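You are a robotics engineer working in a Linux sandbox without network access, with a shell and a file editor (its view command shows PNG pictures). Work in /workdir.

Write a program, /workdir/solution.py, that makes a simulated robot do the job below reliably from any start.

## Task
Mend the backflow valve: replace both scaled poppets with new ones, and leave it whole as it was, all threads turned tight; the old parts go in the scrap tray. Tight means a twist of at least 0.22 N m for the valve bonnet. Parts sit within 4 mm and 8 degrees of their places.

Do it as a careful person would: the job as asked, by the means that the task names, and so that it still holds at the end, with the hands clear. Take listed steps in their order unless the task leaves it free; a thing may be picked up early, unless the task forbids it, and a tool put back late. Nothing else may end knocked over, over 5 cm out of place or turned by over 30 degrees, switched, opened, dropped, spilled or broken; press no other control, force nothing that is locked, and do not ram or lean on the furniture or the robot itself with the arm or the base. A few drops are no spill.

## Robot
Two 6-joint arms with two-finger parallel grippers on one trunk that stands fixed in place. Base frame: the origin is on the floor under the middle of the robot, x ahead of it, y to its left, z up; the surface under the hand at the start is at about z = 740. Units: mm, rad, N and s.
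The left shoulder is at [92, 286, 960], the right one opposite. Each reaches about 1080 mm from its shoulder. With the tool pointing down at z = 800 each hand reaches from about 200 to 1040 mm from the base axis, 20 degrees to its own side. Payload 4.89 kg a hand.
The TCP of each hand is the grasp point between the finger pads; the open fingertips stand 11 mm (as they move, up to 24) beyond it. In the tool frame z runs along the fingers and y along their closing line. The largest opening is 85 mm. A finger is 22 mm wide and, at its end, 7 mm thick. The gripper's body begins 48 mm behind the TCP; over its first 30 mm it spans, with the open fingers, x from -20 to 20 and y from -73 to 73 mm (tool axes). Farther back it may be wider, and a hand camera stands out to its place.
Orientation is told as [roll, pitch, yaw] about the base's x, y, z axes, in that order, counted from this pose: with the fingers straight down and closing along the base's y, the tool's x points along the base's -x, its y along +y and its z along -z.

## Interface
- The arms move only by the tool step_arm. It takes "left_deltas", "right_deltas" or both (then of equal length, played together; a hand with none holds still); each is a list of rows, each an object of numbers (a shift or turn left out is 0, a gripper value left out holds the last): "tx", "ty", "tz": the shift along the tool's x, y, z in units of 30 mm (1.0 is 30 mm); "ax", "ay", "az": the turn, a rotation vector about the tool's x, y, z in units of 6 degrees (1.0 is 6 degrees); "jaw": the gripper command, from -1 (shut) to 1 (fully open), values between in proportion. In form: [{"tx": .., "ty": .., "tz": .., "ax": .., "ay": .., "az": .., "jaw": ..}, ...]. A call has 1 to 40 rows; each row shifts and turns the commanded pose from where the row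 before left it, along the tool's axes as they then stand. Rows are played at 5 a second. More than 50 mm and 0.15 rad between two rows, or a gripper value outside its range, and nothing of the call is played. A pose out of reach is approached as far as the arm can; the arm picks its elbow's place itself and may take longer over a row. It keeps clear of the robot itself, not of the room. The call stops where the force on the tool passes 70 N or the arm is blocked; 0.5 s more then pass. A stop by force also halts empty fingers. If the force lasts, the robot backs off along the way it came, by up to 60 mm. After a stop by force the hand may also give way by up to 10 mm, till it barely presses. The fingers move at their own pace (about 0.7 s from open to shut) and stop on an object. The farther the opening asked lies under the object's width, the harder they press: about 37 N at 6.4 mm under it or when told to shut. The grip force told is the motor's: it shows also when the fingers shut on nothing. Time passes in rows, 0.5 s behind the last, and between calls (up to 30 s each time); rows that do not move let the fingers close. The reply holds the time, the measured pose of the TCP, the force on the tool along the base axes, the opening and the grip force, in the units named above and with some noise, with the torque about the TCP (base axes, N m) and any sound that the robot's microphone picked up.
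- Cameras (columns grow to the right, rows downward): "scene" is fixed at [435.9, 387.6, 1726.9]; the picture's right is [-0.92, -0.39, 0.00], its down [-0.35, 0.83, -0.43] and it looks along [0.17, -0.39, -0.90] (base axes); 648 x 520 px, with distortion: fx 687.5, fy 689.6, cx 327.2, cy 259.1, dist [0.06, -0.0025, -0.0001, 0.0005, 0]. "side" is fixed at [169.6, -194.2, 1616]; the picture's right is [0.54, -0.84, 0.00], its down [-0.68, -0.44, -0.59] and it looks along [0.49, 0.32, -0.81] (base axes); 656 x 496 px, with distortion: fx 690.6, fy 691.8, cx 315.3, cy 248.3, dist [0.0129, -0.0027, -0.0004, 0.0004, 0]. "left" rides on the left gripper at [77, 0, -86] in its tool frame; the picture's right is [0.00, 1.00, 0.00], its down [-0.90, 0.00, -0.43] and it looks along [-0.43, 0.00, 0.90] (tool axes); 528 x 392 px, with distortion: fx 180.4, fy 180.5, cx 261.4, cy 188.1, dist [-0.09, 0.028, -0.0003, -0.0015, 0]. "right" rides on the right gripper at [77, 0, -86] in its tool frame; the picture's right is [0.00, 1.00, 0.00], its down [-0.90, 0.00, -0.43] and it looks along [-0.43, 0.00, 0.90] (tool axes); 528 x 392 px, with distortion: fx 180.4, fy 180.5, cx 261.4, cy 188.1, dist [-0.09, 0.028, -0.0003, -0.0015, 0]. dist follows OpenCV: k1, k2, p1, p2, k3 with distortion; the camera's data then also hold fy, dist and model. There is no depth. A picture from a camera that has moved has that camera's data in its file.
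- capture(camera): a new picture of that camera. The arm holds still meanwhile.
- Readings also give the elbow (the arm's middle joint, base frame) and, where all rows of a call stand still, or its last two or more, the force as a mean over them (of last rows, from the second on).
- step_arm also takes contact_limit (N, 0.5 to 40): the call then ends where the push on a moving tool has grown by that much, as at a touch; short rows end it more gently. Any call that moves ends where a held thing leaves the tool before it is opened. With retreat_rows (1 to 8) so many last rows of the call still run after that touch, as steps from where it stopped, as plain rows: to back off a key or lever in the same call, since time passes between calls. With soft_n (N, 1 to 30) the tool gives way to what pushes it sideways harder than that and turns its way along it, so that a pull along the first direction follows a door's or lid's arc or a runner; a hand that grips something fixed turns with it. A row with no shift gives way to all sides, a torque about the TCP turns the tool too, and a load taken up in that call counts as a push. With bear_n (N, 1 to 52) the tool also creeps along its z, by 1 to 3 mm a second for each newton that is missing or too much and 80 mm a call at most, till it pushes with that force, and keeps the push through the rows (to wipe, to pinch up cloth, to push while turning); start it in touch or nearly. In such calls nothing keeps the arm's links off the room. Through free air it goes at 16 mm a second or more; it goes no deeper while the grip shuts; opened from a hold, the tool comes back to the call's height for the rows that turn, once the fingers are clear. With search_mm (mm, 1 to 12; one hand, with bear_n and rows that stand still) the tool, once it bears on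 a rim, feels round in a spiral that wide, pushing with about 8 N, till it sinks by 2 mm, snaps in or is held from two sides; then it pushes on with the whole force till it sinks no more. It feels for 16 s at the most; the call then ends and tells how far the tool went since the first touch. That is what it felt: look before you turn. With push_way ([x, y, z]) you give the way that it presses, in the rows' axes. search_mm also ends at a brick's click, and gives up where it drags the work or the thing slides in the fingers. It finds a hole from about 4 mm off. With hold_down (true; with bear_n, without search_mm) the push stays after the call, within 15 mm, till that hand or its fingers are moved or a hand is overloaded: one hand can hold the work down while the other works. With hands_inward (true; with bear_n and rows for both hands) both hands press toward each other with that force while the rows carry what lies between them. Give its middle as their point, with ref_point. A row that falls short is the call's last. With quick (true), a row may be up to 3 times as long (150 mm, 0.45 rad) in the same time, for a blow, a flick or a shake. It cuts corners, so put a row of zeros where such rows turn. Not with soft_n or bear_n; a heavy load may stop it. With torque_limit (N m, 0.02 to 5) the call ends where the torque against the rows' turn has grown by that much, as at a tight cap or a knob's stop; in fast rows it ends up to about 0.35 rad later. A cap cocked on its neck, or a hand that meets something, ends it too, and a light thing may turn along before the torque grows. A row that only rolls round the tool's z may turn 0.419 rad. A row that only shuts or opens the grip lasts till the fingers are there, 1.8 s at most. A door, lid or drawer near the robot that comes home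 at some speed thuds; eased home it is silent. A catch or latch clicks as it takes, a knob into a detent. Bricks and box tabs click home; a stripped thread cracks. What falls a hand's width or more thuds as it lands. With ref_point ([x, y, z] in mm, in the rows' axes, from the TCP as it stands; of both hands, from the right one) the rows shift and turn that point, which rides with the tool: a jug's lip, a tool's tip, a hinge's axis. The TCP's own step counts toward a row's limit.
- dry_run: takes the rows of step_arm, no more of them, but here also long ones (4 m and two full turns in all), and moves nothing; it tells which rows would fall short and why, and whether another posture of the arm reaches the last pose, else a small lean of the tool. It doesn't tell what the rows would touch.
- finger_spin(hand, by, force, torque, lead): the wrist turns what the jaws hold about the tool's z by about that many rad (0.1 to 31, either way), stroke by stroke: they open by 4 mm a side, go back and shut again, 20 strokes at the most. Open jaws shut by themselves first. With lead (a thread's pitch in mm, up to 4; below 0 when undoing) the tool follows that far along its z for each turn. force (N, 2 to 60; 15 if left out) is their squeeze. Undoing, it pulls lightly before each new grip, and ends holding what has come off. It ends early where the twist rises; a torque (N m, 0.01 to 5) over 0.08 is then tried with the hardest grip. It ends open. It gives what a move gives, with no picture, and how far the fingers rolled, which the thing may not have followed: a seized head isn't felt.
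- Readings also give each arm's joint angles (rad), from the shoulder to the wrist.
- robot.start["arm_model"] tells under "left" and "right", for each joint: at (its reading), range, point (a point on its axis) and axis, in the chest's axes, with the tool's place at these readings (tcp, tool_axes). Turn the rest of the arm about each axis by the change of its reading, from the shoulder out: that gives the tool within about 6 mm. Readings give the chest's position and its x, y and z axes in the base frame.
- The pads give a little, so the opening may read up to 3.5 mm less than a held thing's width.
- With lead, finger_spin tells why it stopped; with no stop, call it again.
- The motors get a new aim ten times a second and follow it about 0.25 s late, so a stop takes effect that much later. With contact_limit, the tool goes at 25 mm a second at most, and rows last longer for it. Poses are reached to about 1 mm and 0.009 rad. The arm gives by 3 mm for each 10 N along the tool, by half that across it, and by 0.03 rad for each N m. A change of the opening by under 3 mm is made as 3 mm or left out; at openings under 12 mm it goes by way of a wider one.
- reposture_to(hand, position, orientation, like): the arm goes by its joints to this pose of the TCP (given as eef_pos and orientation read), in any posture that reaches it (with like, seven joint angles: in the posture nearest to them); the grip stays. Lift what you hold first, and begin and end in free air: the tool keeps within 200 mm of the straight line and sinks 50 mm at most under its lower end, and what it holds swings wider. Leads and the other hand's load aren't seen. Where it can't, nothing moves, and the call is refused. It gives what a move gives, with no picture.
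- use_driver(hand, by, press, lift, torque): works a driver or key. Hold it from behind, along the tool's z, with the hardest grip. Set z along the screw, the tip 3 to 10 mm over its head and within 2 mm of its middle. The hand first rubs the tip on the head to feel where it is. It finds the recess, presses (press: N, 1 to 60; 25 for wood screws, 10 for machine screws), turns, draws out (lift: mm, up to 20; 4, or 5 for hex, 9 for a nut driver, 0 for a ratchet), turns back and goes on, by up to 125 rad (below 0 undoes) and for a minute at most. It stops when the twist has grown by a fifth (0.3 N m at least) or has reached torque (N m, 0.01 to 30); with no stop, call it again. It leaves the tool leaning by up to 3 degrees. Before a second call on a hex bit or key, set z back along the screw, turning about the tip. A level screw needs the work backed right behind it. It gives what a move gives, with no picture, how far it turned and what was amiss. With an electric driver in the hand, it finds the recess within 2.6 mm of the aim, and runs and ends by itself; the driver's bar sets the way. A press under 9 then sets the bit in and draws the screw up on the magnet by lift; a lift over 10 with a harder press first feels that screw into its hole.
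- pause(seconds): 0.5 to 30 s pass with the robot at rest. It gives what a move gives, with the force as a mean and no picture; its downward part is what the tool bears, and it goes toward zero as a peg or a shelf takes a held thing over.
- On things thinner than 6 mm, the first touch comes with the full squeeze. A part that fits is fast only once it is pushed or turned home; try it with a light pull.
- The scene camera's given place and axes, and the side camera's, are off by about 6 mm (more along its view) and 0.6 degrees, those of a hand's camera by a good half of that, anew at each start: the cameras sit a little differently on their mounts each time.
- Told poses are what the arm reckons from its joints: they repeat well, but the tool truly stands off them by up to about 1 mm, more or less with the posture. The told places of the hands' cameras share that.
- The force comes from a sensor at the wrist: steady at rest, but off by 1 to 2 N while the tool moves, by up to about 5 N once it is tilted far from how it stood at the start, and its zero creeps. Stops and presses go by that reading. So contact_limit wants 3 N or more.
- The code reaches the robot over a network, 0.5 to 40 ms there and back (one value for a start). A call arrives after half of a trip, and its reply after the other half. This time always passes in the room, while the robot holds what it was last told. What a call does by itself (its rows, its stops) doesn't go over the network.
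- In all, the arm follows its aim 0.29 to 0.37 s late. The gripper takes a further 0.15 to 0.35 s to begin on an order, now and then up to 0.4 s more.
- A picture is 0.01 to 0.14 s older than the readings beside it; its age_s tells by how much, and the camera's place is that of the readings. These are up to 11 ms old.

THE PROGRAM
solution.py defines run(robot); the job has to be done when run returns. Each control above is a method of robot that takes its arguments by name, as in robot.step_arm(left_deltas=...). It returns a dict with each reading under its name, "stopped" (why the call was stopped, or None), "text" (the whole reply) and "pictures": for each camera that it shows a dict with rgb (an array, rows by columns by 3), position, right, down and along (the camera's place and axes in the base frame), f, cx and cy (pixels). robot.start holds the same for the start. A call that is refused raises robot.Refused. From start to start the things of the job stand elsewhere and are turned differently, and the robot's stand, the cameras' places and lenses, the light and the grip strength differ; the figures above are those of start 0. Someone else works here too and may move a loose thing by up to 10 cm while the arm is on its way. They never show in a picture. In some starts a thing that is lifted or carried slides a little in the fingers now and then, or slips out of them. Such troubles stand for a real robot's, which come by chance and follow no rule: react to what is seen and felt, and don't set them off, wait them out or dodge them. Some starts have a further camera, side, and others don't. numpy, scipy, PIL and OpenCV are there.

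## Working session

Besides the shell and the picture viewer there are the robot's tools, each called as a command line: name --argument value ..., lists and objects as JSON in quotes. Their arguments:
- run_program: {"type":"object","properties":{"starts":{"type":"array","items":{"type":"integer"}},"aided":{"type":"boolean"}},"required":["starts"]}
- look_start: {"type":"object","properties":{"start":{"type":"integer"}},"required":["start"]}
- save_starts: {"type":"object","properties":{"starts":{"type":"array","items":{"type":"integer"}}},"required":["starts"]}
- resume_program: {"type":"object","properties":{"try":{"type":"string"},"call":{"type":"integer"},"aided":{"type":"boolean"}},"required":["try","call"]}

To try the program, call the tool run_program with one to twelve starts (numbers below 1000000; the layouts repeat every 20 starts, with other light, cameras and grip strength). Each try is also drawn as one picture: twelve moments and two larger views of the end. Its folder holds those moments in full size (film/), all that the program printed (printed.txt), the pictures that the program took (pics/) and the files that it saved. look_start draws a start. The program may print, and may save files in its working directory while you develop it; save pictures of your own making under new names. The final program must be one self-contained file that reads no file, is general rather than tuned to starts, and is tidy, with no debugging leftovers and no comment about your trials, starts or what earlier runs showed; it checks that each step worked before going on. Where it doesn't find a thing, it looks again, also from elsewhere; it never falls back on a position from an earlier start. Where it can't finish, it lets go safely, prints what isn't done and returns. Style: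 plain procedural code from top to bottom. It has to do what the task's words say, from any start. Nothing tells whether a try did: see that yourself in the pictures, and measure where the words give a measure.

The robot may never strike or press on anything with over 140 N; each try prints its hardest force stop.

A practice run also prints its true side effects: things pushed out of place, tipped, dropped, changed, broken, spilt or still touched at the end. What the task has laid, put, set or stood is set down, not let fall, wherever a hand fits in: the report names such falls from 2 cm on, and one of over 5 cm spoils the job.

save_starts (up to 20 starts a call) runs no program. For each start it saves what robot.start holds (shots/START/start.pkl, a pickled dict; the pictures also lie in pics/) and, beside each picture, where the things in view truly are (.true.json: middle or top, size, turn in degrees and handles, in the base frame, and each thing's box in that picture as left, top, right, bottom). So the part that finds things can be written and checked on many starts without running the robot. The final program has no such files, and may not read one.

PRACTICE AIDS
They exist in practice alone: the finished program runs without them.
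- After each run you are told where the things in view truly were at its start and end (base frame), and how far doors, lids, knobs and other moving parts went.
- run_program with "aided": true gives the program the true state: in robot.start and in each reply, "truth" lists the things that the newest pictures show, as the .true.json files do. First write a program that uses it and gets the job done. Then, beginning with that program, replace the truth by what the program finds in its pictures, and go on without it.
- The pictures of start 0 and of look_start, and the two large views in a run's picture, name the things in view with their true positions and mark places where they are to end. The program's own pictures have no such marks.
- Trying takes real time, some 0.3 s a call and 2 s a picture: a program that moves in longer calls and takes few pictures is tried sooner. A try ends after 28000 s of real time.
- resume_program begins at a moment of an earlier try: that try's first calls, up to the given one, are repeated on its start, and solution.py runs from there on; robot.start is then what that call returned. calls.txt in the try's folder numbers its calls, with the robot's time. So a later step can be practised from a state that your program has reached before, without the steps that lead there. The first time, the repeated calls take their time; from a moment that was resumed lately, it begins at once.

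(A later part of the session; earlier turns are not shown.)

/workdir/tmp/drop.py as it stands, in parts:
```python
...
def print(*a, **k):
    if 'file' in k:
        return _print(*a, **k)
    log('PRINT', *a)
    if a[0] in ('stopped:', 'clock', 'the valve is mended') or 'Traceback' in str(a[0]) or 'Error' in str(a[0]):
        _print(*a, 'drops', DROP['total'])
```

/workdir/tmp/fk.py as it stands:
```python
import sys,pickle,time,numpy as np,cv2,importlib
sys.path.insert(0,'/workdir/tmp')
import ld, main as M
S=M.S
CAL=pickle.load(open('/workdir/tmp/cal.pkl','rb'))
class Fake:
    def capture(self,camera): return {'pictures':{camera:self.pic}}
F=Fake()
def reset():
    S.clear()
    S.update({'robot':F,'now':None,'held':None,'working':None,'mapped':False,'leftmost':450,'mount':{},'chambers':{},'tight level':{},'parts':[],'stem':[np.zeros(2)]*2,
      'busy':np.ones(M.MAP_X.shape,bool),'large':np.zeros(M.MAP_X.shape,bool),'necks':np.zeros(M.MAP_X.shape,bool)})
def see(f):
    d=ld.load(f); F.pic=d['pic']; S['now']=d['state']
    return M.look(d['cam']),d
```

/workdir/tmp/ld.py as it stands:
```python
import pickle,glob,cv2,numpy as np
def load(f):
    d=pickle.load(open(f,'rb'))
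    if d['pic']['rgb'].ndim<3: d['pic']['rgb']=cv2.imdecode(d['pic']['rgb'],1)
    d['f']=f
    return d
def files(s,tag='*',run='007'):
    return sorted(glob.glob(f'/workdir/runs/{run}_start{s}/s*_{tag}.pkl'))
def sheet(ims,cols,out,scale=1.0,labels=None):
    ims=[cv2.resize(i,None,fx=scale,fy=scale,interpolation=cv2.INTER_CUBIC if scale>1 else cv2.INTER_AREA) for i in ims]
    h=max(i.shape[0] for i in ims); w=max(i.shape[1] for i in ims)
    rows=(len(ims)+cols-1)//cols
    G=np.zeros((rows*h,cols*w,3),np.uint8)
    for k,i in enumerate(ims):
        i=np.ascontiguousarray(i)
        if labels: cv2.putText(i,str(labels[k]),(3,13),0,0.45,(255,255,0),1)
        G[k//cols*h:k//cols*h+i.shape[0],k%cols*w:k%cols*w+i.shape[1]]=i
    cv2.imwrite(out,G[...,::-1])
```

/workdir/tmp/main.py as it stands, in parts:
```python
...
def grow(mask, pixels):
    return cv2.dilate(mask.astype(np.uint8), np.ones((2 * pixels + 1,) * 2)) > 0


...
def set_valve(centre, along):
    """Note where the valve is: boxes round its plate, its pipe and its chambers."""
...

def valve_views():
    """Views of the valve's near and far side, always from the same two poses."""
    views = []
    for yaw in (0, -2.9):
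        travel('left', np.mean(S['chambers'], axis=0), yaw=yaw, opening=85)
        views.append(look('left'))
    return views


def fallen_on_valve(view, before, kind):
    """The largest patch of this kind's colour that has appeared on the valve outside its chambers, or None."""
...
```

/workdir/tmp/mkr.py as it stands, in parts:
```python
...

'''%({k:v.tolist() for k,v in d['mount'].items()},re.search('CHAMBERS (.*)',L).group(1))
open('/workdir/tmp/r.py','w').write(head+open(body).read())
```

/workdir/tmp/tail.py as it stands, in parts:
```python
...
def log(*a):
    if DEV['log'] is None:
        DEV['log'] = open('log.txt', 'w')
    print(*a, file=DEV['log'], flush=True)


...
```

run_program --starts '[0,1,2,3,4,5,6,7,8,9]' --aided true

```text
start 0: the program ran to its end; ended at 487 s after 321 calls; force stops 1, the hardest at 79 N; side effects: none; picture: runs/019_start0/film.png
truly, at the start (base frame, mm): poppet middle [733.0, -85.0, 774.0], turned 117.0 degrees; poppet middle [635.0, -213.0, 774.0], turned 69.0 degrees; valve bonnet middle [595.0, 114.0, 831.0], turned -90.0 degrees; valve bonnet middle [595.0, 36.0, 831.0], turned -90.0 degrees; scrap top [635.0, 375.0, 744.0], turned -90.0 degrees; scrap tray middle [635.0, 375.0, 752.0], turned -90.0 degrees; leaflet middle [903.0, -35.0, 873.0], turned -99.0 degrees
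truly, at the end (base frame, mm): poppet middle [733.0, -85.0, 774.0], turned 117.0 degrees; valve spring middle [595.0, 113.0, 812.0], turned -98.0 degrees; spring retainer middle [595.0, 113.0, 838.0], turned -97.0 degrees; poppet middle [635.0, -213.0, 774.0], turned 69.0 degrees; valve spring middle [595.0, 36.0, 812.0], turned -90.0 degrees; spring retainer middle [594.0, 36.0, 838.0], turned -88.0 degrees; valve bonnet middle [494.0, 216.0, 765.0], turned -118.0 degrees; valve bonnet middle [421.0, 117.0, 769.0], turned -148.0 degrees; scaled poppet middle [595.0, 113.0, 818.0], turned -99.0 degrees; scaled poppet middle [595.0, 36.0, 818.0], turned -90.0 degrees; scrap top [635.0, 375.0, 744.0], turned -90.0 degrees; scrap tray middle [635.0, 375.0, 752.0], turned -90.0 degrees
stopped: the bonnet of chamber 2 could not be handled drops 2
clock 487.2 cpu 13 pics 46 drops 2

start 1: the program ran to its end; ended at 878 s after 601 calls; force stops 0; side effects: none; picture: runs/019_start1/film.png
truly, at the start (base frame, mm): poppet middle [505.0, -109.0, 774.0], turned 5.0 degrees; poppet middle [776.0, -416.0, 774.0], turned 166.0 degrees; valve bonnet middle [595.0, -36.0, 831.0], turned -90.0 degrees; valve bonnet middle [595.0, -114.0, 831.0], turned -90.0 degrees; scrap top [635.0, 225.0, 744.0], turned -90.0 degrees; scrap tray middle [635.0, 225.0, 752.0], turned -90.0 degrees
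truly, at the end (base frame, mm): poppet middle [596.0, -36.0, 818.0], turned 6.0 degrees; valve spring middle [392.0, 150.0, 760.0], turned -90.0 degrees; spring retainer middle [356.0, 65.0, 746.0], turned -90.0 degrees; poppet middle [595.0, -114.0, 818.0], turned 166.0 degrees; valve spring middle [395.0, -115.0, 760.0], turned -78.0 degrees; spring retainer middle [361.0, -15.0, 746.0], turned -90.0 degrees; valve bonnet middle [444.0, 66.0, 769.0], turned -150.0 degrees; valve bonnet middle [444.0, -34.0, 769.0], turned -90.0 degrees; scaled poppet middle [660.0, 202.0, 778.0], turned 35.0 degrees; scaled poppet middle [594.0, 202.0, 778.0], turned -150.0 degrees; scrap top [635.0, 225.0, 744.0], turned -90.0 degrees; scrap tray middle [635.0, 225.0, 752.0], turned -90.0 degrees
stopped: the spring of chamber 1 could not be handled drops 4
clock 878.2 cpu 13 pics 95 drops 4

start 2: the program ran to its end; ended at 683 s after 492 calls; force stops 0; side effects: none; picture: runs/019_start2/film.png
truly, at the start (base frame, mm): poppet middle [533.0, -177.0, 774.0], turned 153.0 degrees; poppet middle [625.0, -188.0, 774.0], turned -70.0 degrees; valve bonnet middle [695.0, 64.0, 831.0], turned -90.0 degrees; valve bonnet middle [695.0, -14.0, 831.0], turned -90.0 degrees; scrap top [735.0, 325.0, 744.0], turned -90.0 degrees; scrap tray middle [735.0, 325.0, 752.0], turned -90.0 degrees
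truly, at the end (base frame, mm): 
stopped: the old poppet of chamber 2 could not be handled drops 4
clock 683.2 cpu 13 pics 66 drops 4

start 3: the program ran to its end; ended at 1215 s after 820 calls; force stops 0; side effects: none; picture: runs/019_start3/film.png
truly, at the start (base frame, mm): poppet middle [760.0, -284.0, 774.0], turned 120.0 degrees; poppet middle [636.0, -297.0, 774.0], turned -94.0 degrees; valve bonnet middle [695.0, 14.0, 831.0], turned -90.0 degrees; valve bonnet middle [695.0, -64.0, 831.0], turned -90.0 degrees; scrap top [735.0, 275.0, 744.0], turned -90.0 degrees; scrap tray middle [735.0, 275.0, 752.0], turned -90.0 degrees
truly, at the end (base frame, mm): poppet middle [695.0, -64.0, 818.0], turned 120.0 degrees; valve spring middle [511.0, 206.0, 760.0], turned -109.0 degrees; spring retainer middle [459.0, 134.0, 746.0], turned -87.0 degrees; poppet middle [696.0, 14.0, 818.0], turned 61.0 degrees; valve spring middle [695.0, -65.0, 812.0], turned -90.0 degrees; spring retainer middle [464.0, 54.0, 746.0], turned -90.0 degrees; valve bonnet middle [545.0, 102.0, 769.0], turned -150.0 degrees; valve bonnet middle [543.0, 14.0, 769.0], turned -150.0 degrees; scaled poppet middle [539.0, 352.0, 751.0], turned 162.0 degrees; scaled poppet middle [675.0, 254.0, 778.0], turned -40.0 degrees; scrap top [709.0, 281.0, 744.0], turned -82.0 degrees; scrap tray middle [709.0, 281.0, 752.0], turned -82.0 degrees
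stopped: the spring of chamber 2 could not be handled drops 6
clock 1214.6 cpu 18 pics 131 drops 6

start 4: the program ran to its end; ended at 473 s after 346 calls; force stops 0; side effects: none; picture: runs/019_start4/film.png
truly, at the start (base frame, mm): poppet middle [603.0, -262.0, 774.0], turned -78.0 degrees; poppet middle [459.0, -249.0, 774.0], turned -117.0 degrees; valve bonnet middle [595.0, 64.0, 831.0], turned -90.0 degrees; valve bonnet middle [595.0, -14.0, 831.0], turned -90.0 degrees; scrap top [635.0, 325.0, 744.0], turned -90.0 degrees; scrap tray middle [635.0, 325.0, 752.0], turned -90.0 degrees; leaflet middle [970.0, -73.0, 873.0], turned -88.0 degrees
truly, at the end (base frame, mm): poppet middle [603.0, -262.0, 774.0], turned -78.0 degrees; poppet middle [459.0, -249.0, 774.0], turned -117.0 degrees; valve spring middle [597.0, -12.0, 812.0], turned -90.0 degrees; spring retainer middle [597.0, -12.0, 838.0], turned -91.0 degrees; valve bonnet middle [595.0, 64.0, 831.0], turned -90.0 degrees; valve bonnet middle [238.0, -98.0, 763.0], turned -77.0 degrees; scaled poppet middle [596.0, -13.0, 818.0], turned -90.0 degrees; scrap top [635.0, 325.0, 744.0], turned -90.0 degrees; scrap tray middle [635.0, 325.0, 752.0], turned -90.0 degrees
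stopped: the bonnet of chamber 1 could not be handled drops 1
clock 472.7 cpu 15 pics 101 drops 1

start 5: the program ran to its end; ended at 575 s after 390 calls; force stops 0; side effects: none; picture: runs/019_start5/film.png
truly, at the start (base frame, mm): poppet middle [619.0, -363.0, 774.0], turned 18.0 degrees; poppet middle [800.0, -28.0, 774.0], turned -87.0 degrees; valve bonnet middle [695.0, -36.0, 831.0], turned -90.0 degrees; valve bonnet middle [695.0, -114.0, 831.0], turned -90.0 degrees; scrap top [735.0, 225.0, 744.0], turned -90.0 degrees; scrap tray middle [735.0, 225.0, 752.0], turned -90.0 degrees
truly, at the end (base frame, mm): poppet middle [619.0, -363.0, 774.0], turned 18.0 degrees; valve spring middle [488.0, 146.0, 760.0], turned -90.0 degrees; spring retainer middle [453.0, 66.0, 746.0], turned -90.0 degrees; poppet middle [800.0, -28.0, 774.0], turned -87.0 degrees; valve spring middle [480.0, -98.0, 760.0], turned -90.0 degrees; spring retainer middle [460.0, -15.0, 746.0], turned -90.0 degrees; valve bonnet middle [538.0, 66.0, 769.0], turned -90.0 degrees; valve bonnet middle [545.0, -34.0, 769.0], turned -90.0 degrees; scaled poppet middle [695.0, -36.0, 818.0], turned -90.0 degrees; scaled poppet middle [974.0, 146.0, 751.0], turned 146.0 degrees; scrap top [735.0, 225.0, 744.0], turned -90.0 degrees
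stopped: the old poppet of chamber 1 could not be handled drops 1
clock 574.9 cpu 10 pics 71 drops 1

start 6: the program ran to its end; ended at 377 s after 259 calls; force stops 0; side effects: none; picture: runs/019_start6/film.png
truly, at the start (base frame, mm): poppet middle [549.0, -12.0, 774.0], turned -145.0 degrees; poppet middle [688.0, -206.0, 774.0], turned 38.0 degrees; valve bonnet middle [695.0, 114.0, 831.0], turned -90.0 degrees; valve bonnet middle [695.0, 36.0, 831.0], turned -90.0 degrees; scrap top [735.0, 375.0, 744.0], turned -90.0 degrees; scrap tray middle [735.0, 375.0, 752.0], turned -90.0 degrees
truly, at the end (base frame, mm): poppet middle [549.0, -12.0, 774.0], turned -145.0 degrees; poppet middle [688.0, -206.0, 774.0], turned 38.0 degrees; valve spring middle [694.0, 36.0, 812.0], turned -88.0 degrees; spring retainer middle [694.0, 35.0, 838.0], turned -90.0 degrees; valve bonnet middle [695.0, 114.0, 831.0], turned -90.0 degrees; valve bonnet middle [389.0, -16.0, 769.0], turned 46.0 degrees; scaled poppet middle [694.0, 36.0, 818.0], turned -88.0 degrees; scrap top [735.0, 375.0, 744.0], turned -90.0 degrees; scrap tray middle [735.0, 375.0, 752.0], turned -90.0 degrees
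stopped: the bonnet of chamber 1 could not be handled drops 1
clock 376.8 cpu 10 pics 42 drops 1

start 7: the program ran to its end; ended at 663 s after 484 calls; force stops 0; side effects: none; picture: runs/019_start7/film.png
truly, at the start (base frame, mm): poppet middle [747.0, -88.0, 774.0], turned 88.0 degrees; poppet middle [492.0, -213.0, 774.0], turned 124.0 degrees; valve bonnet middle [595.0, 14.0, 831.0], turned -90.0 degrees; valve bonnet middle [595.0, -64.0, 831.0], turned -90.0 degrees; scrap top [635.0, 275.0, 744.0], turned -90.0 degrees; scrap tray middle [635.0, 275.0, 752.0], turned -90.0 degrees; leaflet middle [906.0, 83.0, 873.0], turned -89.0 degrees
truly, at the end (base frame, mm): 
stopped: the retainer of chamber 1 could not be handled drops 3
clock 662.9 cpu 12 pics 136 drops 3

start 8: the program ran to its end; ended at 365 s after 244 calls; force stops 0; side effects: none; picture: runs/019_start8/film.png
truly, at the start (base frame, mm): poppet middle [773.0, -138.0, 774.0], turned -164.0 degrees; poppet middle [390.0, -152.0, 774.0], turned -143.0 degrees; valve bonnet middle [595.0, -36.0, 831.0], turned -90.0 degrees; valve bonnet middle [595.0, -114.0, 831.0], turned -90.0 degrees; scrap top [635.0, 225.0, 744.0], turned -90.0 degrees; scrap tray middle [635.0, 225.0, 752.0], turned -90.0 degrees
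truly, at the end (base frame, mm): poppet middle [773.0, -138.0, 774.0], turned -164.0 degrees; poppet middle [390.0, -152.0, 774.0], turned -143.0 degrees; valve spring middle [595.0, -115.0, 812.0], turned -89.0 degrees; spring retainer middle [596.0, -114.0, 838.0], turned -87.0 degrees; valve bonnet middle [595.0, -36.0, 831.0], turned -87.0 degrees; valve bonnet middle [457.0, -108.0, 769.0], turned -175.0 degrees; scaled poppet middle [596.0, -115.0, 818.0], turned -90.0 degrees; scrap top [635.0, 225.0, 744.0], turned -90.0 degrees; scrap tray middle [635.0, 225.0, 752.0], turned -90.0 degrees
stopped: the bonnet of chamber 1 could not be handled drops 1
clock 365.4 cpu 7 pics 42 drops 1

start 9: the program ran to its end; ended at 355 s after 227 calls; force stops 0; side effects: none; picture: runs/019_start9/film.png
truly, at the start (base frame, mm): poppet middle [749.0, 112.0, 774.0], turned -154.0 degrees; poppet middle [754.0, -41.0, 774.0], turned -81.0 degrees; valve bonnet middle [645.0, 114.0, 831.0], turned -90.0 degrees; valve bonnet middle [645.0, 36.0, 831.0], turned -90.0 degrees; scrap top [685.0, 375.0, 744.0], turned -90.0 degrees; scrap tray middle [685.0, 375.0, 752.0], turned -90.0 degrees
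truly, at the end (base frame, mm): poppet middle [749.0, 112.0, 774.0], turned -154.0 degrees; poppet middle [754.0, -41.0, 774.0], turned -81.0 degrees; valve spring middle [643.0, 37.0, 812.0], turned -89.0 degrees; spring retainer middle [643.0, 36.0, 838.0], turned -87.0 degrees; valve bonnet middle [645.0, 114.0, 831.0], turned -90.0 degrees; valve bonnet middle [510.0, 27.0, 763.0], turned 84.0 degrees; scaled poppet middle [644.0, 36.0, 818.0], turned -86.0 degrees; scrap top [685.0, 375.0, 744.0], turned -90.0 degrees; scrap tray middle [685.0, 375.0, 752.0], turned -90.0 degrees
stopped: the bonnet of chamber 1 could not be handled drops 1
clock 355.0 cpu 9 pics 35 drops 1
```

```bash
cd /workdir; cat > tmp/ev.sh <<'EOF'
#!/bin/bash
# events of a run: ev.sh run start [maxlines]
grep -n "FAKE\|TRUTH\|PRINT" /workdir/runs/$1_start$2/log.txt | grep -v "not done\|clock" | python3 -c "
import sys,re
last=None;n=0
for l in sys.stdin:
    k,t=l.rstrip().split(':',1); t=t.strip()
    if t.startswith('FAKE'): kind=t.split()[1][:4] if t.split()[1] not in('old','new') else 'popp'
    if t.startswith('TRUTH'):
        t='TRUTH '+'; '.join(x for x in t[17:].split('; ') if x.startswith(kind) or not x.endswith(' t0'))
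    if 'slipped out' in t: continue
    if t==last: n+=1; continue
    if n: print('    x',n+1)
    n=0; last=t; print(k,t[:200])
" | head -${3:-24}
EOF
chmod +x tmp/ev.sh; for s in 0 1 2 3 4 5 6 7 8 9; do echo "--- $s"; tmp/ev.sh 019 $s 20; done
```

```text
--- 0
133 FAKE bonnet lift valve 0 [ -0. -39. 200.]
135 TRUTH bonn [-1, 38, 91] t0; bonn [-1, -40, 97] t0
215 FAKE bonnet carry valve 0 [-89.  39. 200.]
217 TRUTH bonn [-109, 127, 25] t95; bonn [-175, 41, 29] t0
225 PRINT the bonnet lies on the valve: lifting it off
261 PRINT the bonnet is not on its neck
269 PRINT the bonnet lies on the valve: lifting it off
277 PRINT the fingers did not close on the bonnet
285 PRINT the bonnet lies on the valve: lifting it off
293 PRINT the fingers did not close on the bonnet
301 PRINT the bonnet lies on the valve: lifting it off
337 PRINT the bonnet is not on its neck
345 PRINT the bonnet lies on the valve: lifting it off
353 PRINT the fingers did not close on the bonnet
361 PRINT the bonnet lies on the valve: lifting it off
397 PRINT the bonnet is not on its neck
398 PRINT stopped: the bonnet of chamber 2 could not be handled
--- 1
187 FAKE bonnet lift valve 0 [  1.  39. 200.]
189 TRUTH bonn [0, 39, 97] t0; bonn [-151, 41, 29] t0
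211 PRINT the fingers slipped round the hexagon
294 FAKE spring lift valve 0 [ -1. -35. 199.]
296 TRUTH spri [0, 39, 72] t0; spri [0, -38, 72] t0
348 FAKE old poppet carry table 2 [  1. 276. 102.]
350 TRUTH popp [-90, -34, 34] t0; popp [181, -341, 34] t0; popp [-1, 277, 38] t0
385 FAKE old poppet lift valve 1 [ -2.  41. 200.]
387 TRUTH popp [-90, -34, 34] t0; popp [181, -341, 34] t0; popp [128, -30, 11] t100; popp [-1, 277, 38] t0
394 PRINT the fingers did not close on the old poppet
401 PRINT the old poppet lies on the valve: lifting it off
425 PRINT the old poppet has fallen over: standing it up
    x 2
581 PRINT the spring lies on the valve: lifting it off
589 PRINT the fingers did not close on the spring
597 PRINT the spring lies on the valve: lifting it off
605 PRINT the fingers did not close on the spring
613 PRINT the spring lies on the valve: lifting it off
621 PRINT the fingers did not close on the spring
629 PRINT the spring lies on the valve: lifting it off
--- 2
106 FAKE bonnet lift valve 0 [ -1. -37. 200.]
108 TRUTH bonn [0, 39, 91] t0; bonn [23, -56, 88] t43
151 PRINT the bonnet hung askew and has been set back on its neck
249 FAKE retainer carry table 3 [-206.   57.  200.]
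251 TRUTH reta [0, 39, 98] t0; reta [-205, 2, 6] t180
305 FAKE spring lift valve 0 [  1. -39. 198.]
307 TRUTH 
378 FAKE old poppet carry table 0 [ 45. 329. 200.]
380 TRUTH popp [-162, -202, 34] t0; popp [-70, -213, 34] t0; popp [86, 388, 11] t100; popp [20, 277, 38] t0
388 PRINT the old poppet has fallen over: standing it up
    x 5
502 PRINT the fingers met something beside the fallen old poppet
509 PRINT the old poppet has fallen over: standing it up
516 PRINT the fingers met something beside the fallen old poppet
523 PRINT the old poppet has fallen over: standing it up
530 PRINT the fingers met something beside the fallen old poppet
537 PRINT the old poppet has fallen over: standing it up
544 PRINT the fingers met something beside the fallen old poppet
551 PRINT the old poppet has fallen over: standing it up
558 PRINT the fingers met something beside the fallen old poppet
--- 3
133 FAKE bonnet lift valve 0 [ -0. -36. 200.]
135 TRUTH bonn [0, 39, 91] t0; bonn [0, -39, 97] t0
220 FAKE bonnet lift valve 0 [  2.  40. 200.]
222 TRUTH bonn [27, 35, 88] t41; bonn [-152, 39, 29] t0
264 PRINT the bonnet hung askew and has been set back on its neck
363 FAKE spring lift valve 0 [ -4.  38. 199.]
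365 TRUTH spri [-1, 39, 72] t0
394 FAKE old poppet carry table 0 [-88. 129. 200.]
396 TRUTH popp [65, -259, 34] t0; popp [-59, -272, 34] t0; popp [0, 39, 78] t0; popp [-114, -149, 11] t100
403 PRINT the old poppet lies on the valve: lifting it off
426 PRINT the old poppet has fallen over: standing it up
    x 3
535 FAKE old poppet carry table 2 [ 74. 296. 200.]
537 TRUTH popp [65, -259, 34] t0; popp [-59, -272, 34] t0; popp [-7, 334, 15] t100; popp [14, 280, 38] t0
545 PRINT the old poppet has fallen over: standing it up
    x 4
619 PRINT the old poppet lies on the valve: lifting it off
627 PRINT the fingers did not close on the old poppet
757 FAKE new poppet lift table 0 [-135.  -40.  198.]
759 TRUTH popp [0, -39, 78] t0; popp [-113, -146, 11] t100; popp [-20, 279, 38] t0
--- 4
134 FAKE bonnet carry valve 0 [-88. -37. 200.]
136 TRUTH bonn [0, 39, 91] t0; bonn [-170, -106, 29] t0
169 PRINT the bonnet has fallen over: standing it up
238 PRINT the bonnet is not on the table
264 PRINT the bonnet is not on its neck
332 PRINT the bonnet is not on the table
358 PRINT the bonnet is not on its neck
366 PRINT the bonnet lies on the valve: lifting it off
402 PRINT the bonnet is not on its neck
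470 PRINT the bonnet is not on the table
471 PRINT stopped: the bonnet of chamber 1 could not be handled
--- 5
286 FAKE old poppet carry table 3 [ 66. 301. 200.]
288 TRUTH popp [-76, -288, 34] t0; popp [105, 47, 34] t0; popp [0, 39, 78] t0; popp [279, 221, 11] t99
352 PRINT the old poppet is not on the table
360 PRINT the fingers did not close on the old poppet
367 PRINT the old poppet lies on the valve: lifting it off
375 PRINT the fingers did not close on the old poppet
383 PRINT the old poppet lies on the valve: lifting it off
391 PRINT the fingers did not close on the old poppet
399 PRINT the old poppet lies on the valve: lifting it off
407 PRINT the fingers did not close on the old poppet
415 PRINT the old poppet lies on the valve: lifting it off
423 PRINT the fingers did not close on the old poppet
431 PRINT the old poppet lies on the valve: lifting it off
439 PRINT the fingers did not close on the old poppet
447 PRINT the old poppet lies on the valve: lifting it off
455 PRINT the fingers did not close on the old poppet
463 PRINT the old poppet lies on the valve: lifting it off
471 PRINT the fingers did not close on the old poppet
472 PRINT stopped: the old poppet of chamber 1 could not be handled
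--- 6
134 FAKE bonnet carry valve 0 [-89. -39. 200.]
136 TRUTH bonn [0, 39, 91] t0; bonn [-306, -91, 29] t0
144 PRINT the bonnet lies on the valve: lifting it off
152 PRINT the fingers did not close on the bonnet
160 PRINT the bonnet lies on the valve: lifting it off
168 PRINT the fingers did not close on the bonnet
176 PRINT the bonnet lies on the valve: lifting it off
184 PRINT the fingers did not close on the bonnet
192 PRINT the bonnet lies on the valve: lifting it off
236 PRINT the fingers did not close on the bonnet
263 PRINT the bonnet is not on its neck
271 PRINT the bonnet lies on the valve: lifting it off
279 PRINT the fingers did not close on the bonnet
287 PRINT the bonnet lies on the valve: lifting it off
295 PRINT the fingers did not close on the bonnet
303 PRINT the bonnet lies on the valve: lifting it off
314 PRINT stopped: the bonnet of chamber 1 could not be handled
--- 7
133 FAKE bonnet lift valve 0 [  1. -40. 200.]
135 TRUTH bonn [0, 40, 91] t0; bonn [0, -38, 97] t0
214 FAKE bonnet lift valve 0 [  2.  42. 200.]
216 TRUTH bonn [0, 40, 97] t0; bonn [-151, 39, 29] t0
262 FAKE retainer carry valve 0 [-89. -39. 200.]
264 TRUTH reta [0, 40, 98] t0
331 PRINT the retainer is not on the table
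339 PRINT the fingers did not close on the retainer
406 PRINT the retainer is not on the table
414 PRINT the fingers did not close on the retainer
481 PRINT the retainer is not on the table
489 PRINT the fingers did not close on the retainer
556 PRINT the retainer is not on the table
564 PRINT the fingers did not close on the retainer
631 PRINT the retainer is not on the table
632 PRINT stopped: the retainer of chamber 1 could not be handled
--- 8
134 FAKE bonnet carry valve 0 [-88. -38. 200.]
136 TRUTH bonn [0, 39, 91] t0; bonn [-138, -33, 29] t0
144 PRINT the bonnet lies on the valve: lifting it off
152 PRINT the fingers did not close on the bonnet
160 PRINT the bonnet lies on the valve: lifting it off
168 PRINT the fingers did not close on the bonnet
176 PRINT the bonnet lies on the valve: lifting it off
184 PRINT the fingers did not close on the bonnet
192 PRINT the bonnet lies on the valve: lifting it off
200 PRINT the fingers did not close on the bonnet
208 PRINT the bonnet lies on the valve: lifting it off
216 PRINT the fingers did not close on the bonnet
224 PRINT the bonnet lies on the valve: lifting it off
232 PRINT the fingers did not close on the bonnet
240 PRINT the bonnet lies on the valve: lifting it off
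248 PRINT the fingers did not close on the bonnet
256 PRINT the bonnet lies on the valve: lifting it off
264 PRINT the fingers did not close on the bonnet
272 PRINT the bonnet lies on the valve: lifting it off
280 PRINT the fingers did not close on the bonnet
--- 9
107 FAKE bonnet carry valve 0 [-90. -39. 200.]
109 TRUTH bonn [0, 40, 91] t0; bonn [-135, -47, 23] t99
117 PRINT the bonnet lies on the valve: lifting it off
125 PRINT the fingers did not close on the bonnet
133 PRINT the bonnet lies on the valve: lifting it off
169 PRINT the bonnet is not on its neck
177 PRINT the bonnet lies on the valve: lifting it off
185 PRINT the fingers did not close on the bonnet
193 PRINT the bonnet lies on the valve: lifting it off
201 PRINT the fingers did not close on the bonnet
209 PRINT the bonnet lies on the valve: lifting it off
217 PRINT the fingers did not close on the bonnet
225 PRINT the bonnet lies on the valve: lifting it off
261 PRINT the bonnet is not on its neck
269 PRINT the bonnet lies on the valve: lifting it off
277 PRINT the fingers did not close on the bonnet
278 PRINT stopped: the bonnet of chamber 1 could not be handled
```

```bash
cd /workdir/tmp; cat > v7.py <<'EOF'
from fk import *
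import glob,re
def setup(run,s):
    L=open(f'/workdir/runs/{run}_start{s}/log.txt').read()
    reset(); S['mapped']=True
    S['chambers']=[np.array(c) for c in eval(re.search('CHAMBERS (.*)',L).group(1))]
    M.set_valve(np.mean(S['chambers'],0),(S['chambers'][1]-S['chambers'][0])/78)
    fs=ld.files(s,'valve_views',run)
    S['mount']=ld.load(fs[0])['mount']
    return fs
if __name__=='__main__':
    ims=[];lab=[]
    for s,kind,k in ((0,'bonnet',1),(8,'bonnet',1),(9,'bonnet',1),(1,'spring',2),(5,'old poppet',1)):
        fs=setup('019',s)
        for j in (0,1):
            b,_=see(fs[j]); v,d=see(fs[2*k+j])
            p=M.fallen_on_valve(v,b,kind)
            cut=lambda a:a[70:210,150:380]
            im=v['rgb'].astype(np.uint8).copy()
            if p is not None: im[M.grow(p,1)&~p]=(255,0,255)
            ims+=[cut(b['rgb'].astype(np.uint8)),cut(im)]; lab+=[s,kind]
    ld.sheet(ims,4,'c.png',1.8,lab)
EOF
python v7.py
```

```text
(no output)
```

View /workdir/tmp/c.png

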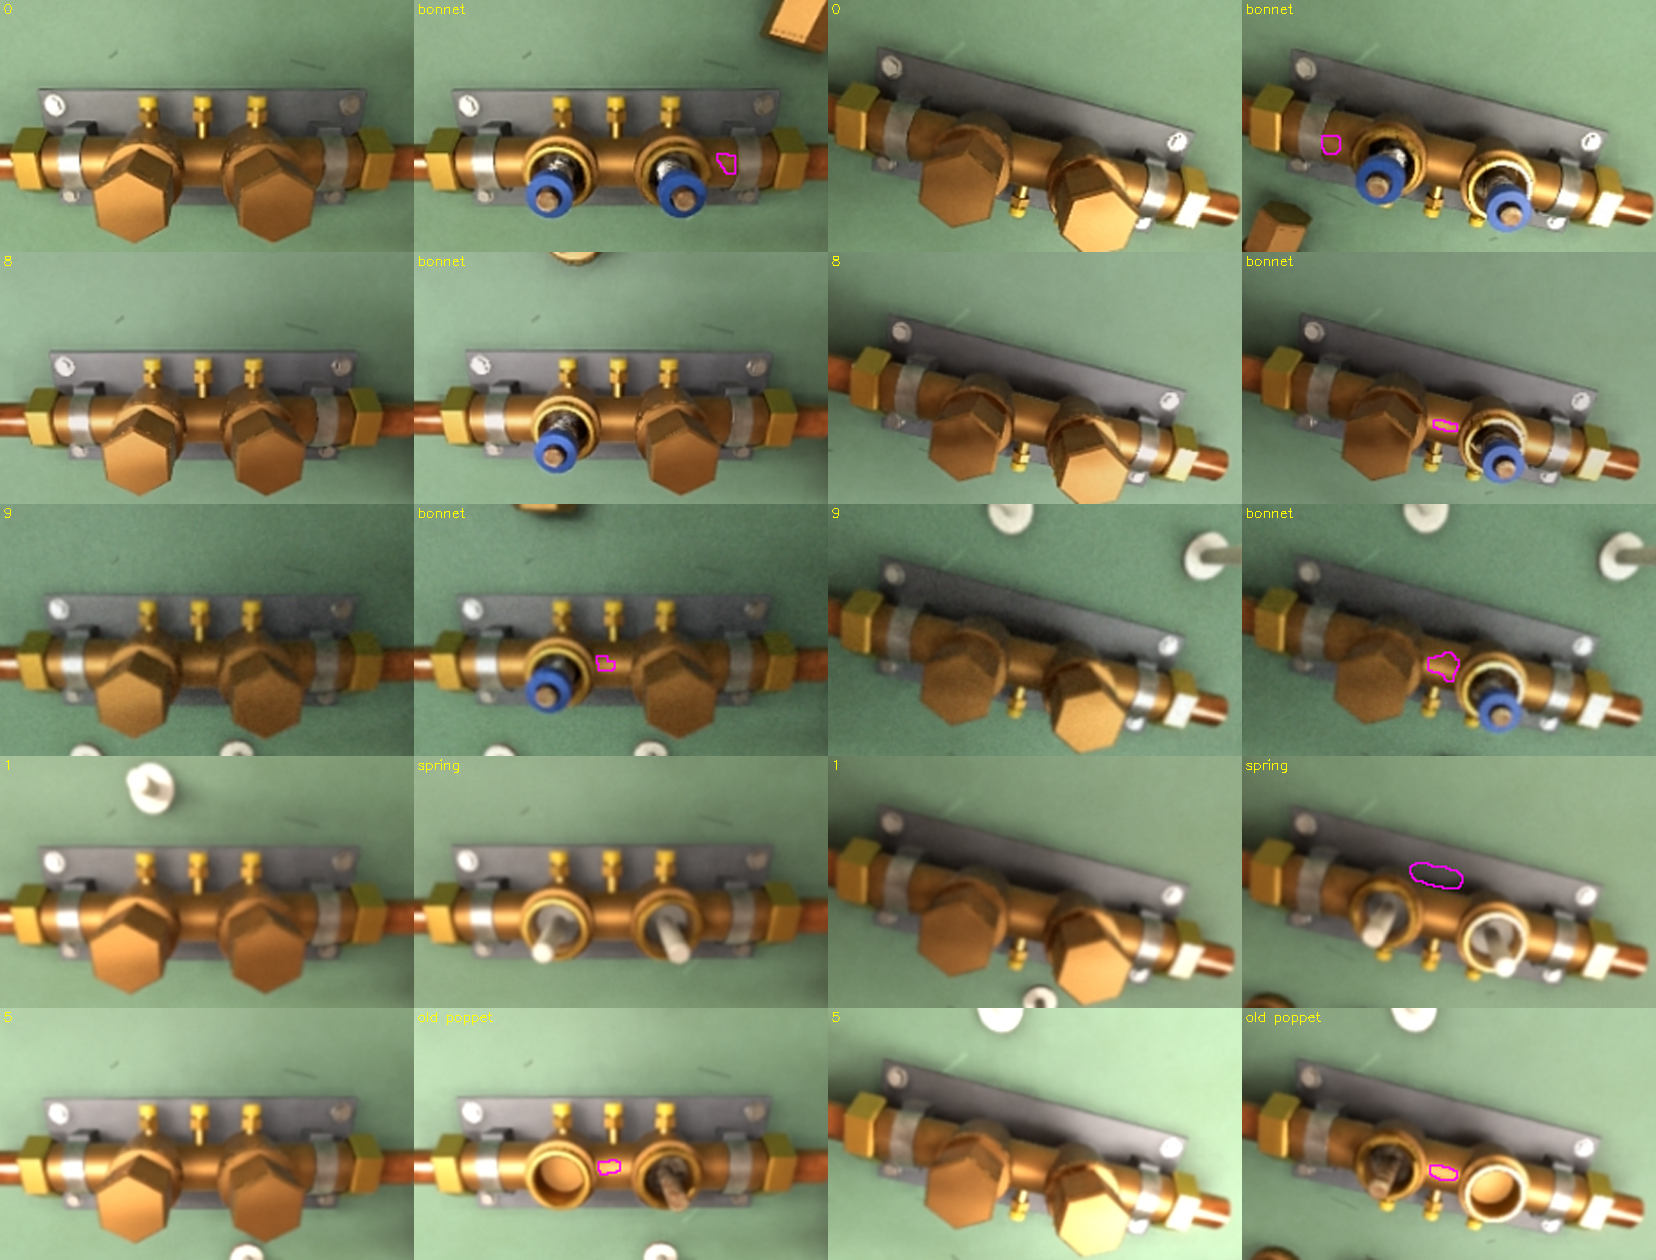

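```bash
cd /workdir; f() { sed -n "$2,$3p" runs/019_start$1/log.txt | grep -v "travel l\|shows\|PIC" | cut -c1-175; }; f 1 402 505; echo; echo ----4; f 4 134 205
```

```text
#331 take_from_table>take_off_valve l 497.1 p [719.3, -100.9, 761.9] o [0.0, 0.002, -0.004] j 0.504 F [0.0, 0.2, 1.0] T 0.03 w 43.2 | 
#332 take_from_table>take_off_valve l 497.9 p [719.4, -101.2, 766.5] o [-0.002, 0.002, -0.006] j 0.504 F [-0.1, 0.0, -0.3] T -0.01 w 43.2 | 
#333 take_from_table>take_off_valve>grasp l 500.0 p [719.4, -101.3, 766.5] o [-0.002, 0.002, -0.006] j 0.504 F [0.1, 0.2, -0.5] T -0.01 w 11.7 | 
   GRASP old poppet 1 11.7 [ 0.3 -0.   4.6]
#338 e_from_table>take_off_valve>put_on_table l 507.6 p [476.6, 173.7, 940.0] o [0.0, 0.002, 0.004] j 0.257 F [0.4, 0.3, -0.9] T 0.01 w 11.7 | 
#339 e_from_table>take_off_valve>put_on_table l 509.5 p [476.4, 173.9, 785.4] o [-0.002, 0.002, 0.004] j 0.257 F [0.2, 0.5, -0.2] T 0.01 w 11.7 | 
#340 e_from_table>take_off_valve>put_on_table l 511.4 p [476.7, 173.9, 766.4] o [0.0, 0.0, 0.004] j 0.257 F [-0.1, 0.3, 0.4] T -0.01 w 11.7 | stopped in row 7 (left hand): tou
#341 able>take_off_valve>put_on_table>release l 512.9 p [476.7, 173.9, 766.4] o [0.0, 0.002, 0.004] j 0.257 F [-0.1, 0.3, 0.1] T -0.01 w 35.7 | 
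#342 e_from_table>take_off_valve>put_on_table l 514.1 p [476.2, 174.1, 811.3] o [-0.002, 0.0, 0.004] j 0.257 F [-0.2, 0.2, -0.8] T 0.0 w 35.7 | 
#343 e_from_table>take_off_valve>put_on_table l 515.8 p [476.3, 174.2, 940.0] o [0.0, 0.002, 0.004] j 0.257 F [-0.3, 0.2, -0.8] T -0.01 w 35.7 | 
   SIGHT old poppet 1 (array([513.2, 170.8, 757.1]), array([179.5,  99.1,  30. ]), 'truth-d [1.4 0.9] z 751.0 tilt 100 yaw 80.0')
   SIGHT old poppet 1 (array([513.5, 170.7, 757.1]), array([179.4,  99.1,  30. ]), 'truth-d [1.1 0.9] z 751.0 tilt 100 yaw 80.0')
PRINT the old poppet has fallen over: standing it up
#348 take_from_table>stand_up l 518.9 p [471.8, 170.9, 940.0] o [0.0, 0.002, -0.012] j 0.25 F [0.2, 0.3, -0.4] T 0.0 w 35.7 | 
#349 take_from_table>stand_up l 520.5 p [472.4, 171.0, 829.7] o [0.0, 0.0, -0.012] j 0.251 F [-0.2, 0.3, 0.1] T 0.01 w 35.7 | 
#350 take_from_table>stand_up l 524.5 p [472.1, 170.7, 765.9] o [0.0, 0.0, -0.012] j 0.251 F [0.1, 0.1, -0.4] T 0.0 w 35.7 | 
#351 take_from_table>stand_up>grasp l 526.0 p [472.1, 170.7, 766.0] o [0.0, 0.0, -0.012] j 0.251 F [-0.2, 0.1, -0.2] T 0.0 w 11.7 | 
   GRASP old poppet 1 11.7 [-22.7  -0.   11.8]
#352 take_from_table>stand_up l 527.8 p [471.5, 170.5, 940.7] o [0.002, 0.0, -0.012] j 0.251 F [-0.2, 0.0, -1.1] T -0.01 w 11.7 | 
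#356 take_from_table>stand_up>put_on_table l 532.2 p [400.0, 244.7, 940.5] o [-0.002, 0.0, -1.569] j -1.452 F [0.0, -0.2, -0.9] T -0.01 w 11.7 | 
#357 take_from_table>stand_up>put_on_table l 534.1 p [400.1, 244.6, 788.3] o [0.0, 0.0, -1.569] j -1.452 F [0.0, 0.0, -0.4] T 0.01 w 11.7 | 
#358 take_from_table>stand_up>put_on_table l 536.2 p [400.6, 244.3, 765.8] o [-0.002, 0.0, -1.569] j -1.45 F [-0.3, 0.2, 0.5] T 0.0 w 11.7 | stopped in row 8 (left hand): touc
#359 from_table>stand_up>put_on_table>release l 537.7 p [400.6, 244.3, 765.8] o [-0.002, 0.0, -1.569] j -1.45 F [-0.5, 0.3, -0.3] T 0.01 w 35.7 | 
#360 take_from_table>stand_up>put_on_table l 538.9 p [400.5, 244.5, 811.0] o [0.0, 0.0, -1.569] j -1.45 F [-0.2, 0.1, -1.1] T 0.0 w 35.7 | 
#361 take_from_table>stand_up>put_on_table l 540.6 p [399.9, 244.7, 939.7] o [0.0, 0.0, -1.569] j -1.45 F [-0.1, 0.0, -0.7] T -0.02 w 35.7 | 
   SIGHT old poppet 1 (array([399.9, 202.2, 757.1]), array([89.6, 99.1, 30. ]), 'truth-d [-0.1  0.2] z 751.0 tilt 100 yaw -7.0')
   SIGHT old poppet 1 (array([400.6, 195.3, 757.1]), array([89.8, 99.1, 30. ]), 'truth-d [-0.7  7.2] z 751.0 tilt 100 yaw -7.0')
PRINT the old poppet has fallen over: standing it up
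#366 DRY every row is in reach
#369 take_from_table>stand_up l 548.1 p [400.6, 256.9, 940.0] o [-0.009, 0.96, 1.561] j 0.798 F [-0.8, -0.3, 1.1] T 0.1 w 35.1 | 
#370 take_from_table>stand_up l 549.7 p [401.0, 256.9, 829.6] o [-0.007, 0.958, 1.56] j 0.798 F [-0.4, -0.1, 1.5] T 0.06 w 35.1 | 
#371 take_from_table>stand_up l 553.8 p [401.0, 257.2, 765.3] o [-0.007, 0.958, 1.56] j 0.799 F [-0.7, 0.0, 1.6] T 0.09 w 35.1 | 
#372 take_from_table>stand_up>grasp l 555.0 p [401.0, 257.2, 765.3] o [-0.007, 0.958, 1.56] j 0.799 F [-0.6, 0.3, 1.5] T 0.09 w 12.0 | 
   GRASP old poppet 1 12.0 [15.7  0.  41.9]
#373 take_from_table>stand_up l 556.9 p [400.4, 256.0, 940.7] o [-0.005, 0.958, 1.56] j 0.801 F [-0.8, 0.2, 0.5] T 0.09 w 12.0 | 
#374 take_from_table>stand_up l 559.0 p [400.8, 256.1, 940.9] o [-0.001, -0.002, 1.562] j 1.649 F [-0.2, 0.2, -1.0] T 0.0 w 12.0 | 
#375 DRY every row is in reach
#378 take_from_table>stand_up>put_on_table l 562.9 p [515.6, 95.4, 939.8] o [-0.007, -0.771, 1.572] j 2.358 F [-0.7, -2.4, -1.4] T -0.1 w 12.0 | 
#379 take_from_table>stand_up>put_on_table l 564.6 p [515.8, 96.3, 821.6] o [-0.003, -0.769, 1.573] j 2.358 F [-0.6, -2.6, -1.0] T -0.07 w 12.0 | 
#380 take_from_table>stand_up>put_on_table l 567.1 p [515.3, 96.5, 793.0] o [-0.004, -0.772, 1.572] j 2.358 F [-0.5, -2.9, -0.6] T -0.06 w 11.7 | stopped in row 9 (left hand):
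#381 from_table>stand_up>put_on_table>release l 568.3 p [515.3, 96.5, 792.9] o [-0.004, -0.772, 1.572] j 2.358 F [-0.4, -2.3, -0.9] T -0.05 w 34.8 | 
#382 take_from_table>stand_up>put_on_table l 569.6 p [515.4, 64.5, 825.7] o [-0.004, -0.77, 1.572] j 2.396 F [-0.3, -2.4, -1.9] T -0.06 w 34.8 | 
#383 take_from_table>stand_up>put_on_table l 571.2 p [515.4, 64.8, 940.0] o [-0.004, -0.77, 1.572] j 2.396 F [-0.4, -2.6, -1.9] T -0.08 w 34.8 | 
#384 take_from_table>stand_up>put_on_table l 573.0 p [515.6, 64.9, 939.8] o [0.002, 0.0, 1.571] j 1.998 F [-0.2, 0.3, -0.3] T 0.0 w 34.8 | 
   SIGHT old poppet 1 (array([515. , 113.9, 740. ]), array([0., 0., 0.]), 'truth-d [-0.   0.1] z 774.0 tilt 0 yaw 36.0')
   SIGHT old poppet 1 (array([515.1, 113.7, 740. ]), array([0., 0., 0.]), 'truth-d [-0.1  0.3] z 774.0 tilt 0 yaw 36.0')
#389 take_from_table l 577.6 p [514.6, 113.6, 852.8] o [0.002, 0.0, 0.003] j 0.349 F [0.1, 0.0, -0.2] T 0.0 w 34.8 | 
   fit [515.3 113.8 740. ] [0. 0. 0.] 0.99
#391 take_from_table l 580.8 p [514.7, 113.5, 806.3] o [0.002, -0.002, 0.003] j 0.349 F [0.1, 0.2, 0.1] T 0.01 w 34.8 | 
   fit [515.4 114.  740. ] [0. 0. 0.] 0.98
#393 take_from_table>grasp l 582.3 p [514.7, 113.5, 806.3] o [0.002, -0.002, 0.003] j 0.349 F [0.0, 0.2, 0.2] T 0.01 w 11.7 | 
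   GRASP old poppet 1 11.7 [-0.5  0.  47.4]
#400 put_in_tray l 591.8 p [659.3, 201.4, 810.0] o [0.002, -0.002, 0.001] j 0.141 F [0.2, 0.1, 0.0] T 0.01 w 11.7 | stopped in row 11 (left hand): touch; .. the row's line, as
#401 put_in_tray>release l 593.0 p [659.3, 201.4, 810.0] o [0.002, -0.002, 0.001] j 0.141 F [0.0, 0.0, -0.2] T 0.0 w 34.8 | 
#402 put_in_tray l 594.7 p [659.3, 201.5, 939.9] o [0.002, -0.002, 0.001] j 0.141 F [0.1, 0.0, -0.5] T -0.01 w 34.8 | 
== TRANSFER new poppet 0 put_in_valve
#404 take_from_table>locate>travel>rest l 596.2 p [639.2, 201.3, 999.8] o [0.002, -0.002, 0.003] j 0.147 F [0.2, 0.3, -0.6] T -0.01 w 34.8 | 
#405 take_from_table>locate>travel>rest l 598.6 p [430.6, 390.1, 1050.7] o [0.0, -0.002, 0.003] j -0.284 F [0.3, -0.2, -0.3] T 0.0 w 34.8 | 
#406 take_from_table>locate>travel r 601.5 p [775.8, -415.3, 939.3] o [0.001, 0.002, 0.002] j -0.185 F [-0.4, -0.7, 0.2] T -0.02 w 85.2 | 
   SIGHT new poppet 0 (array([ 776.3, -417.4,  740. ]), array([0., 0., 0.]), 'truth-d [-0.3  1.4] z 774.0 tilt 0 yaw 166.0')
#408 take_from_table r 603.1 p [775.8, -416.3, 852.5] o [0.002, -0.004, 0.002] j -0.187 F [0.2, 0.0, 0.3] T -0.03 w 35.7 | 
   fit [ 776.2 -416.8  740. ] [0. 0. 0.] 0.97

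----4
   FAKE bonnet carry valve 0 [-88. -37. 200.]
#114 put_on_table>travel>lose l 162.3 p [506.6, -12.5, 939.8] o [0.002, 0.004, 2.508] j 3.06 F [0.5, -0.1, 0.2] T 0.01 w 59.6 | 
   TRUTH after drop popp [8, -287, 34] t0; popp [-136, -274, 34] t0; spri [2, -37, 72] t0; reta [2, -37, 98] t0; bonn [0, 39, 91] t0; bonn [-170, -106, 29] t0; popp [1, -38, 7
PRINT the bonnet slipped out of the fingers
   SIGHT bonnet 0 (array([425. , -81.5, 740. ]), array([25.2,  0. ,  0. ]), 'truth-d [0.  0.5] z 769.0 tilt 0 yaw 119.0')
   SIGHT bonnet 0 (array([424.8, -81.3, 740. ]), array([-32.5,   0. ,   0. ]), 'truth-d [0.2 0.3] z 769.0 tilt 0 yaw 119.0')
#127 take_from_table l 177.2 p [425.8, -82.3, 842.2] o [0.0, -0.002, 0.487] j 1.211 F [0.0, -0.1, 0.5] T 0.03 w 56.3 | 
   fit [424.8 -81.2 740. ] [-30.8   0.    0. ] 0.94
#129 take_from_table l 180.7 p [425.8, -82.5, 789.2] o [-0.007, -0.005, 0.511] j 1.237 F [0.0, 0.2, -0.1] T 0.03 w 56.3 | 
   fit [425.  -81.1 740. ] [-30.8   0.    0. ] 0.98
#131 take_from_table>grasp l 182.9 p [425.7, -82.2, 789.1] o [-0.006, -0.005, 0.511] j 1.237 F [-0.2, 0.0, 0.2] T 0.04 w 38.7 | 
   GRASP bonnet 0 38.7 [ 0.4 -0.1 32.9]
#133 put_on_table>travel>lose l 187.9 p [425.0, -82.4, 935.6] o [-0.004, -0.004, 0.511] j 1.237 F [-0.3, -0.3, -0.4] T 0.0 w 0.0 | 
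PRINT the bonnet slipped out of the fingers
   SIGHT bonnet 0 (array([379.7, -55.4, 767.9]), array([185.5,  97.4,  29.1]), 'truth-d [-0.   0.1] z 763.0 tilt 99 yaw 5.0')
   SIGHT bonnet 0 (array([378.8, -55.7, 767.9]), array([185.2,  97.4,  24.8]), 'truth-d [0.8 0.4] z 763.0 tilt 99 yaw 5.0')
PRINT the bonnet has fallen over: standing it up
#140 take_from_table>stand_up l 194.5 p [341.4, -59.2, 940.2] o [0.002, -0.002, 0.096] j 0.894 F [0.3, -0.2, -0.2] T 0.0 w 63.6 | 
#141 take_from_table>stand_up l 196.2 p [341.4, -59.4, 837.9] o [0.002, -0.002, 0.096] j 0.894 F [-0.1, -0.3, 0.1] T 0.04 w 63.6 | 
#142 take_from_table>stand_up l 200.2 p [340.7, -59.4, 773.6] o [0.002, -0.002, 0.096] j 0.894 F [-0.1, 0.2, 0.5] T 0.04 w 63.6 | 
#143 take_from_table>stand_up>grasp l 202.4 p [340.7, -59.3, 773.6] o [0.002, -0.002, 0.093] j 0.892 F [-0.9, 0.0, 0.8] T 0.03 w 44.9 | 
   GRASP bonnet 0 44.9 [-22.1   0.    7.9]
#144 take_from_table>stand_up l 204.0 p [341.2, -59.4, 938.5] o [0.0, 0.0, 0.093] j 0.89 F [-0.1, -0.1, -0.5] T 0.01 w 8.8 | heard: thud / stopped in row 6 (left hand): the he
#145 take_from_table>stand_up>lose l 207.5 p [341.2, -59.4, 938.5] o [0.002, 0.002, 0.092] j 0.89 F [-0.3, -0.1, -0.5] T 0.01 w 0.0 | 
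PRINT the bonnet slipped out of the fingers
   SIGHT bonnet 0 None
   SIGHT bonnet 0 None
#150 take_from_table>locate>rest l 211.4 p [321.0, -59.5, 1050.0] o [0.002, 0.0, -0.004] j 0.82 F [0.4, 0.0, 0.2] T 0.03 w 0.0 | 
#151 take_from_table>locate>rest l 214.7 p [429.5, 390.1, 1050.4] o [0.0, 0.0, -0.004] j -0.291 F [-0.2, -0.2, 0.1] T 0.01 w 0.0 | 
   SIGHT bonnet 0 None
   SIGHT bonnet 0 None
   SIGHT bonnet 0 None
   SIGHT bonnet 0 None
   SIGHT bonnet 0 None
   SIGHT bonnet 0 None
   SIGHT bonnet 0 None
```

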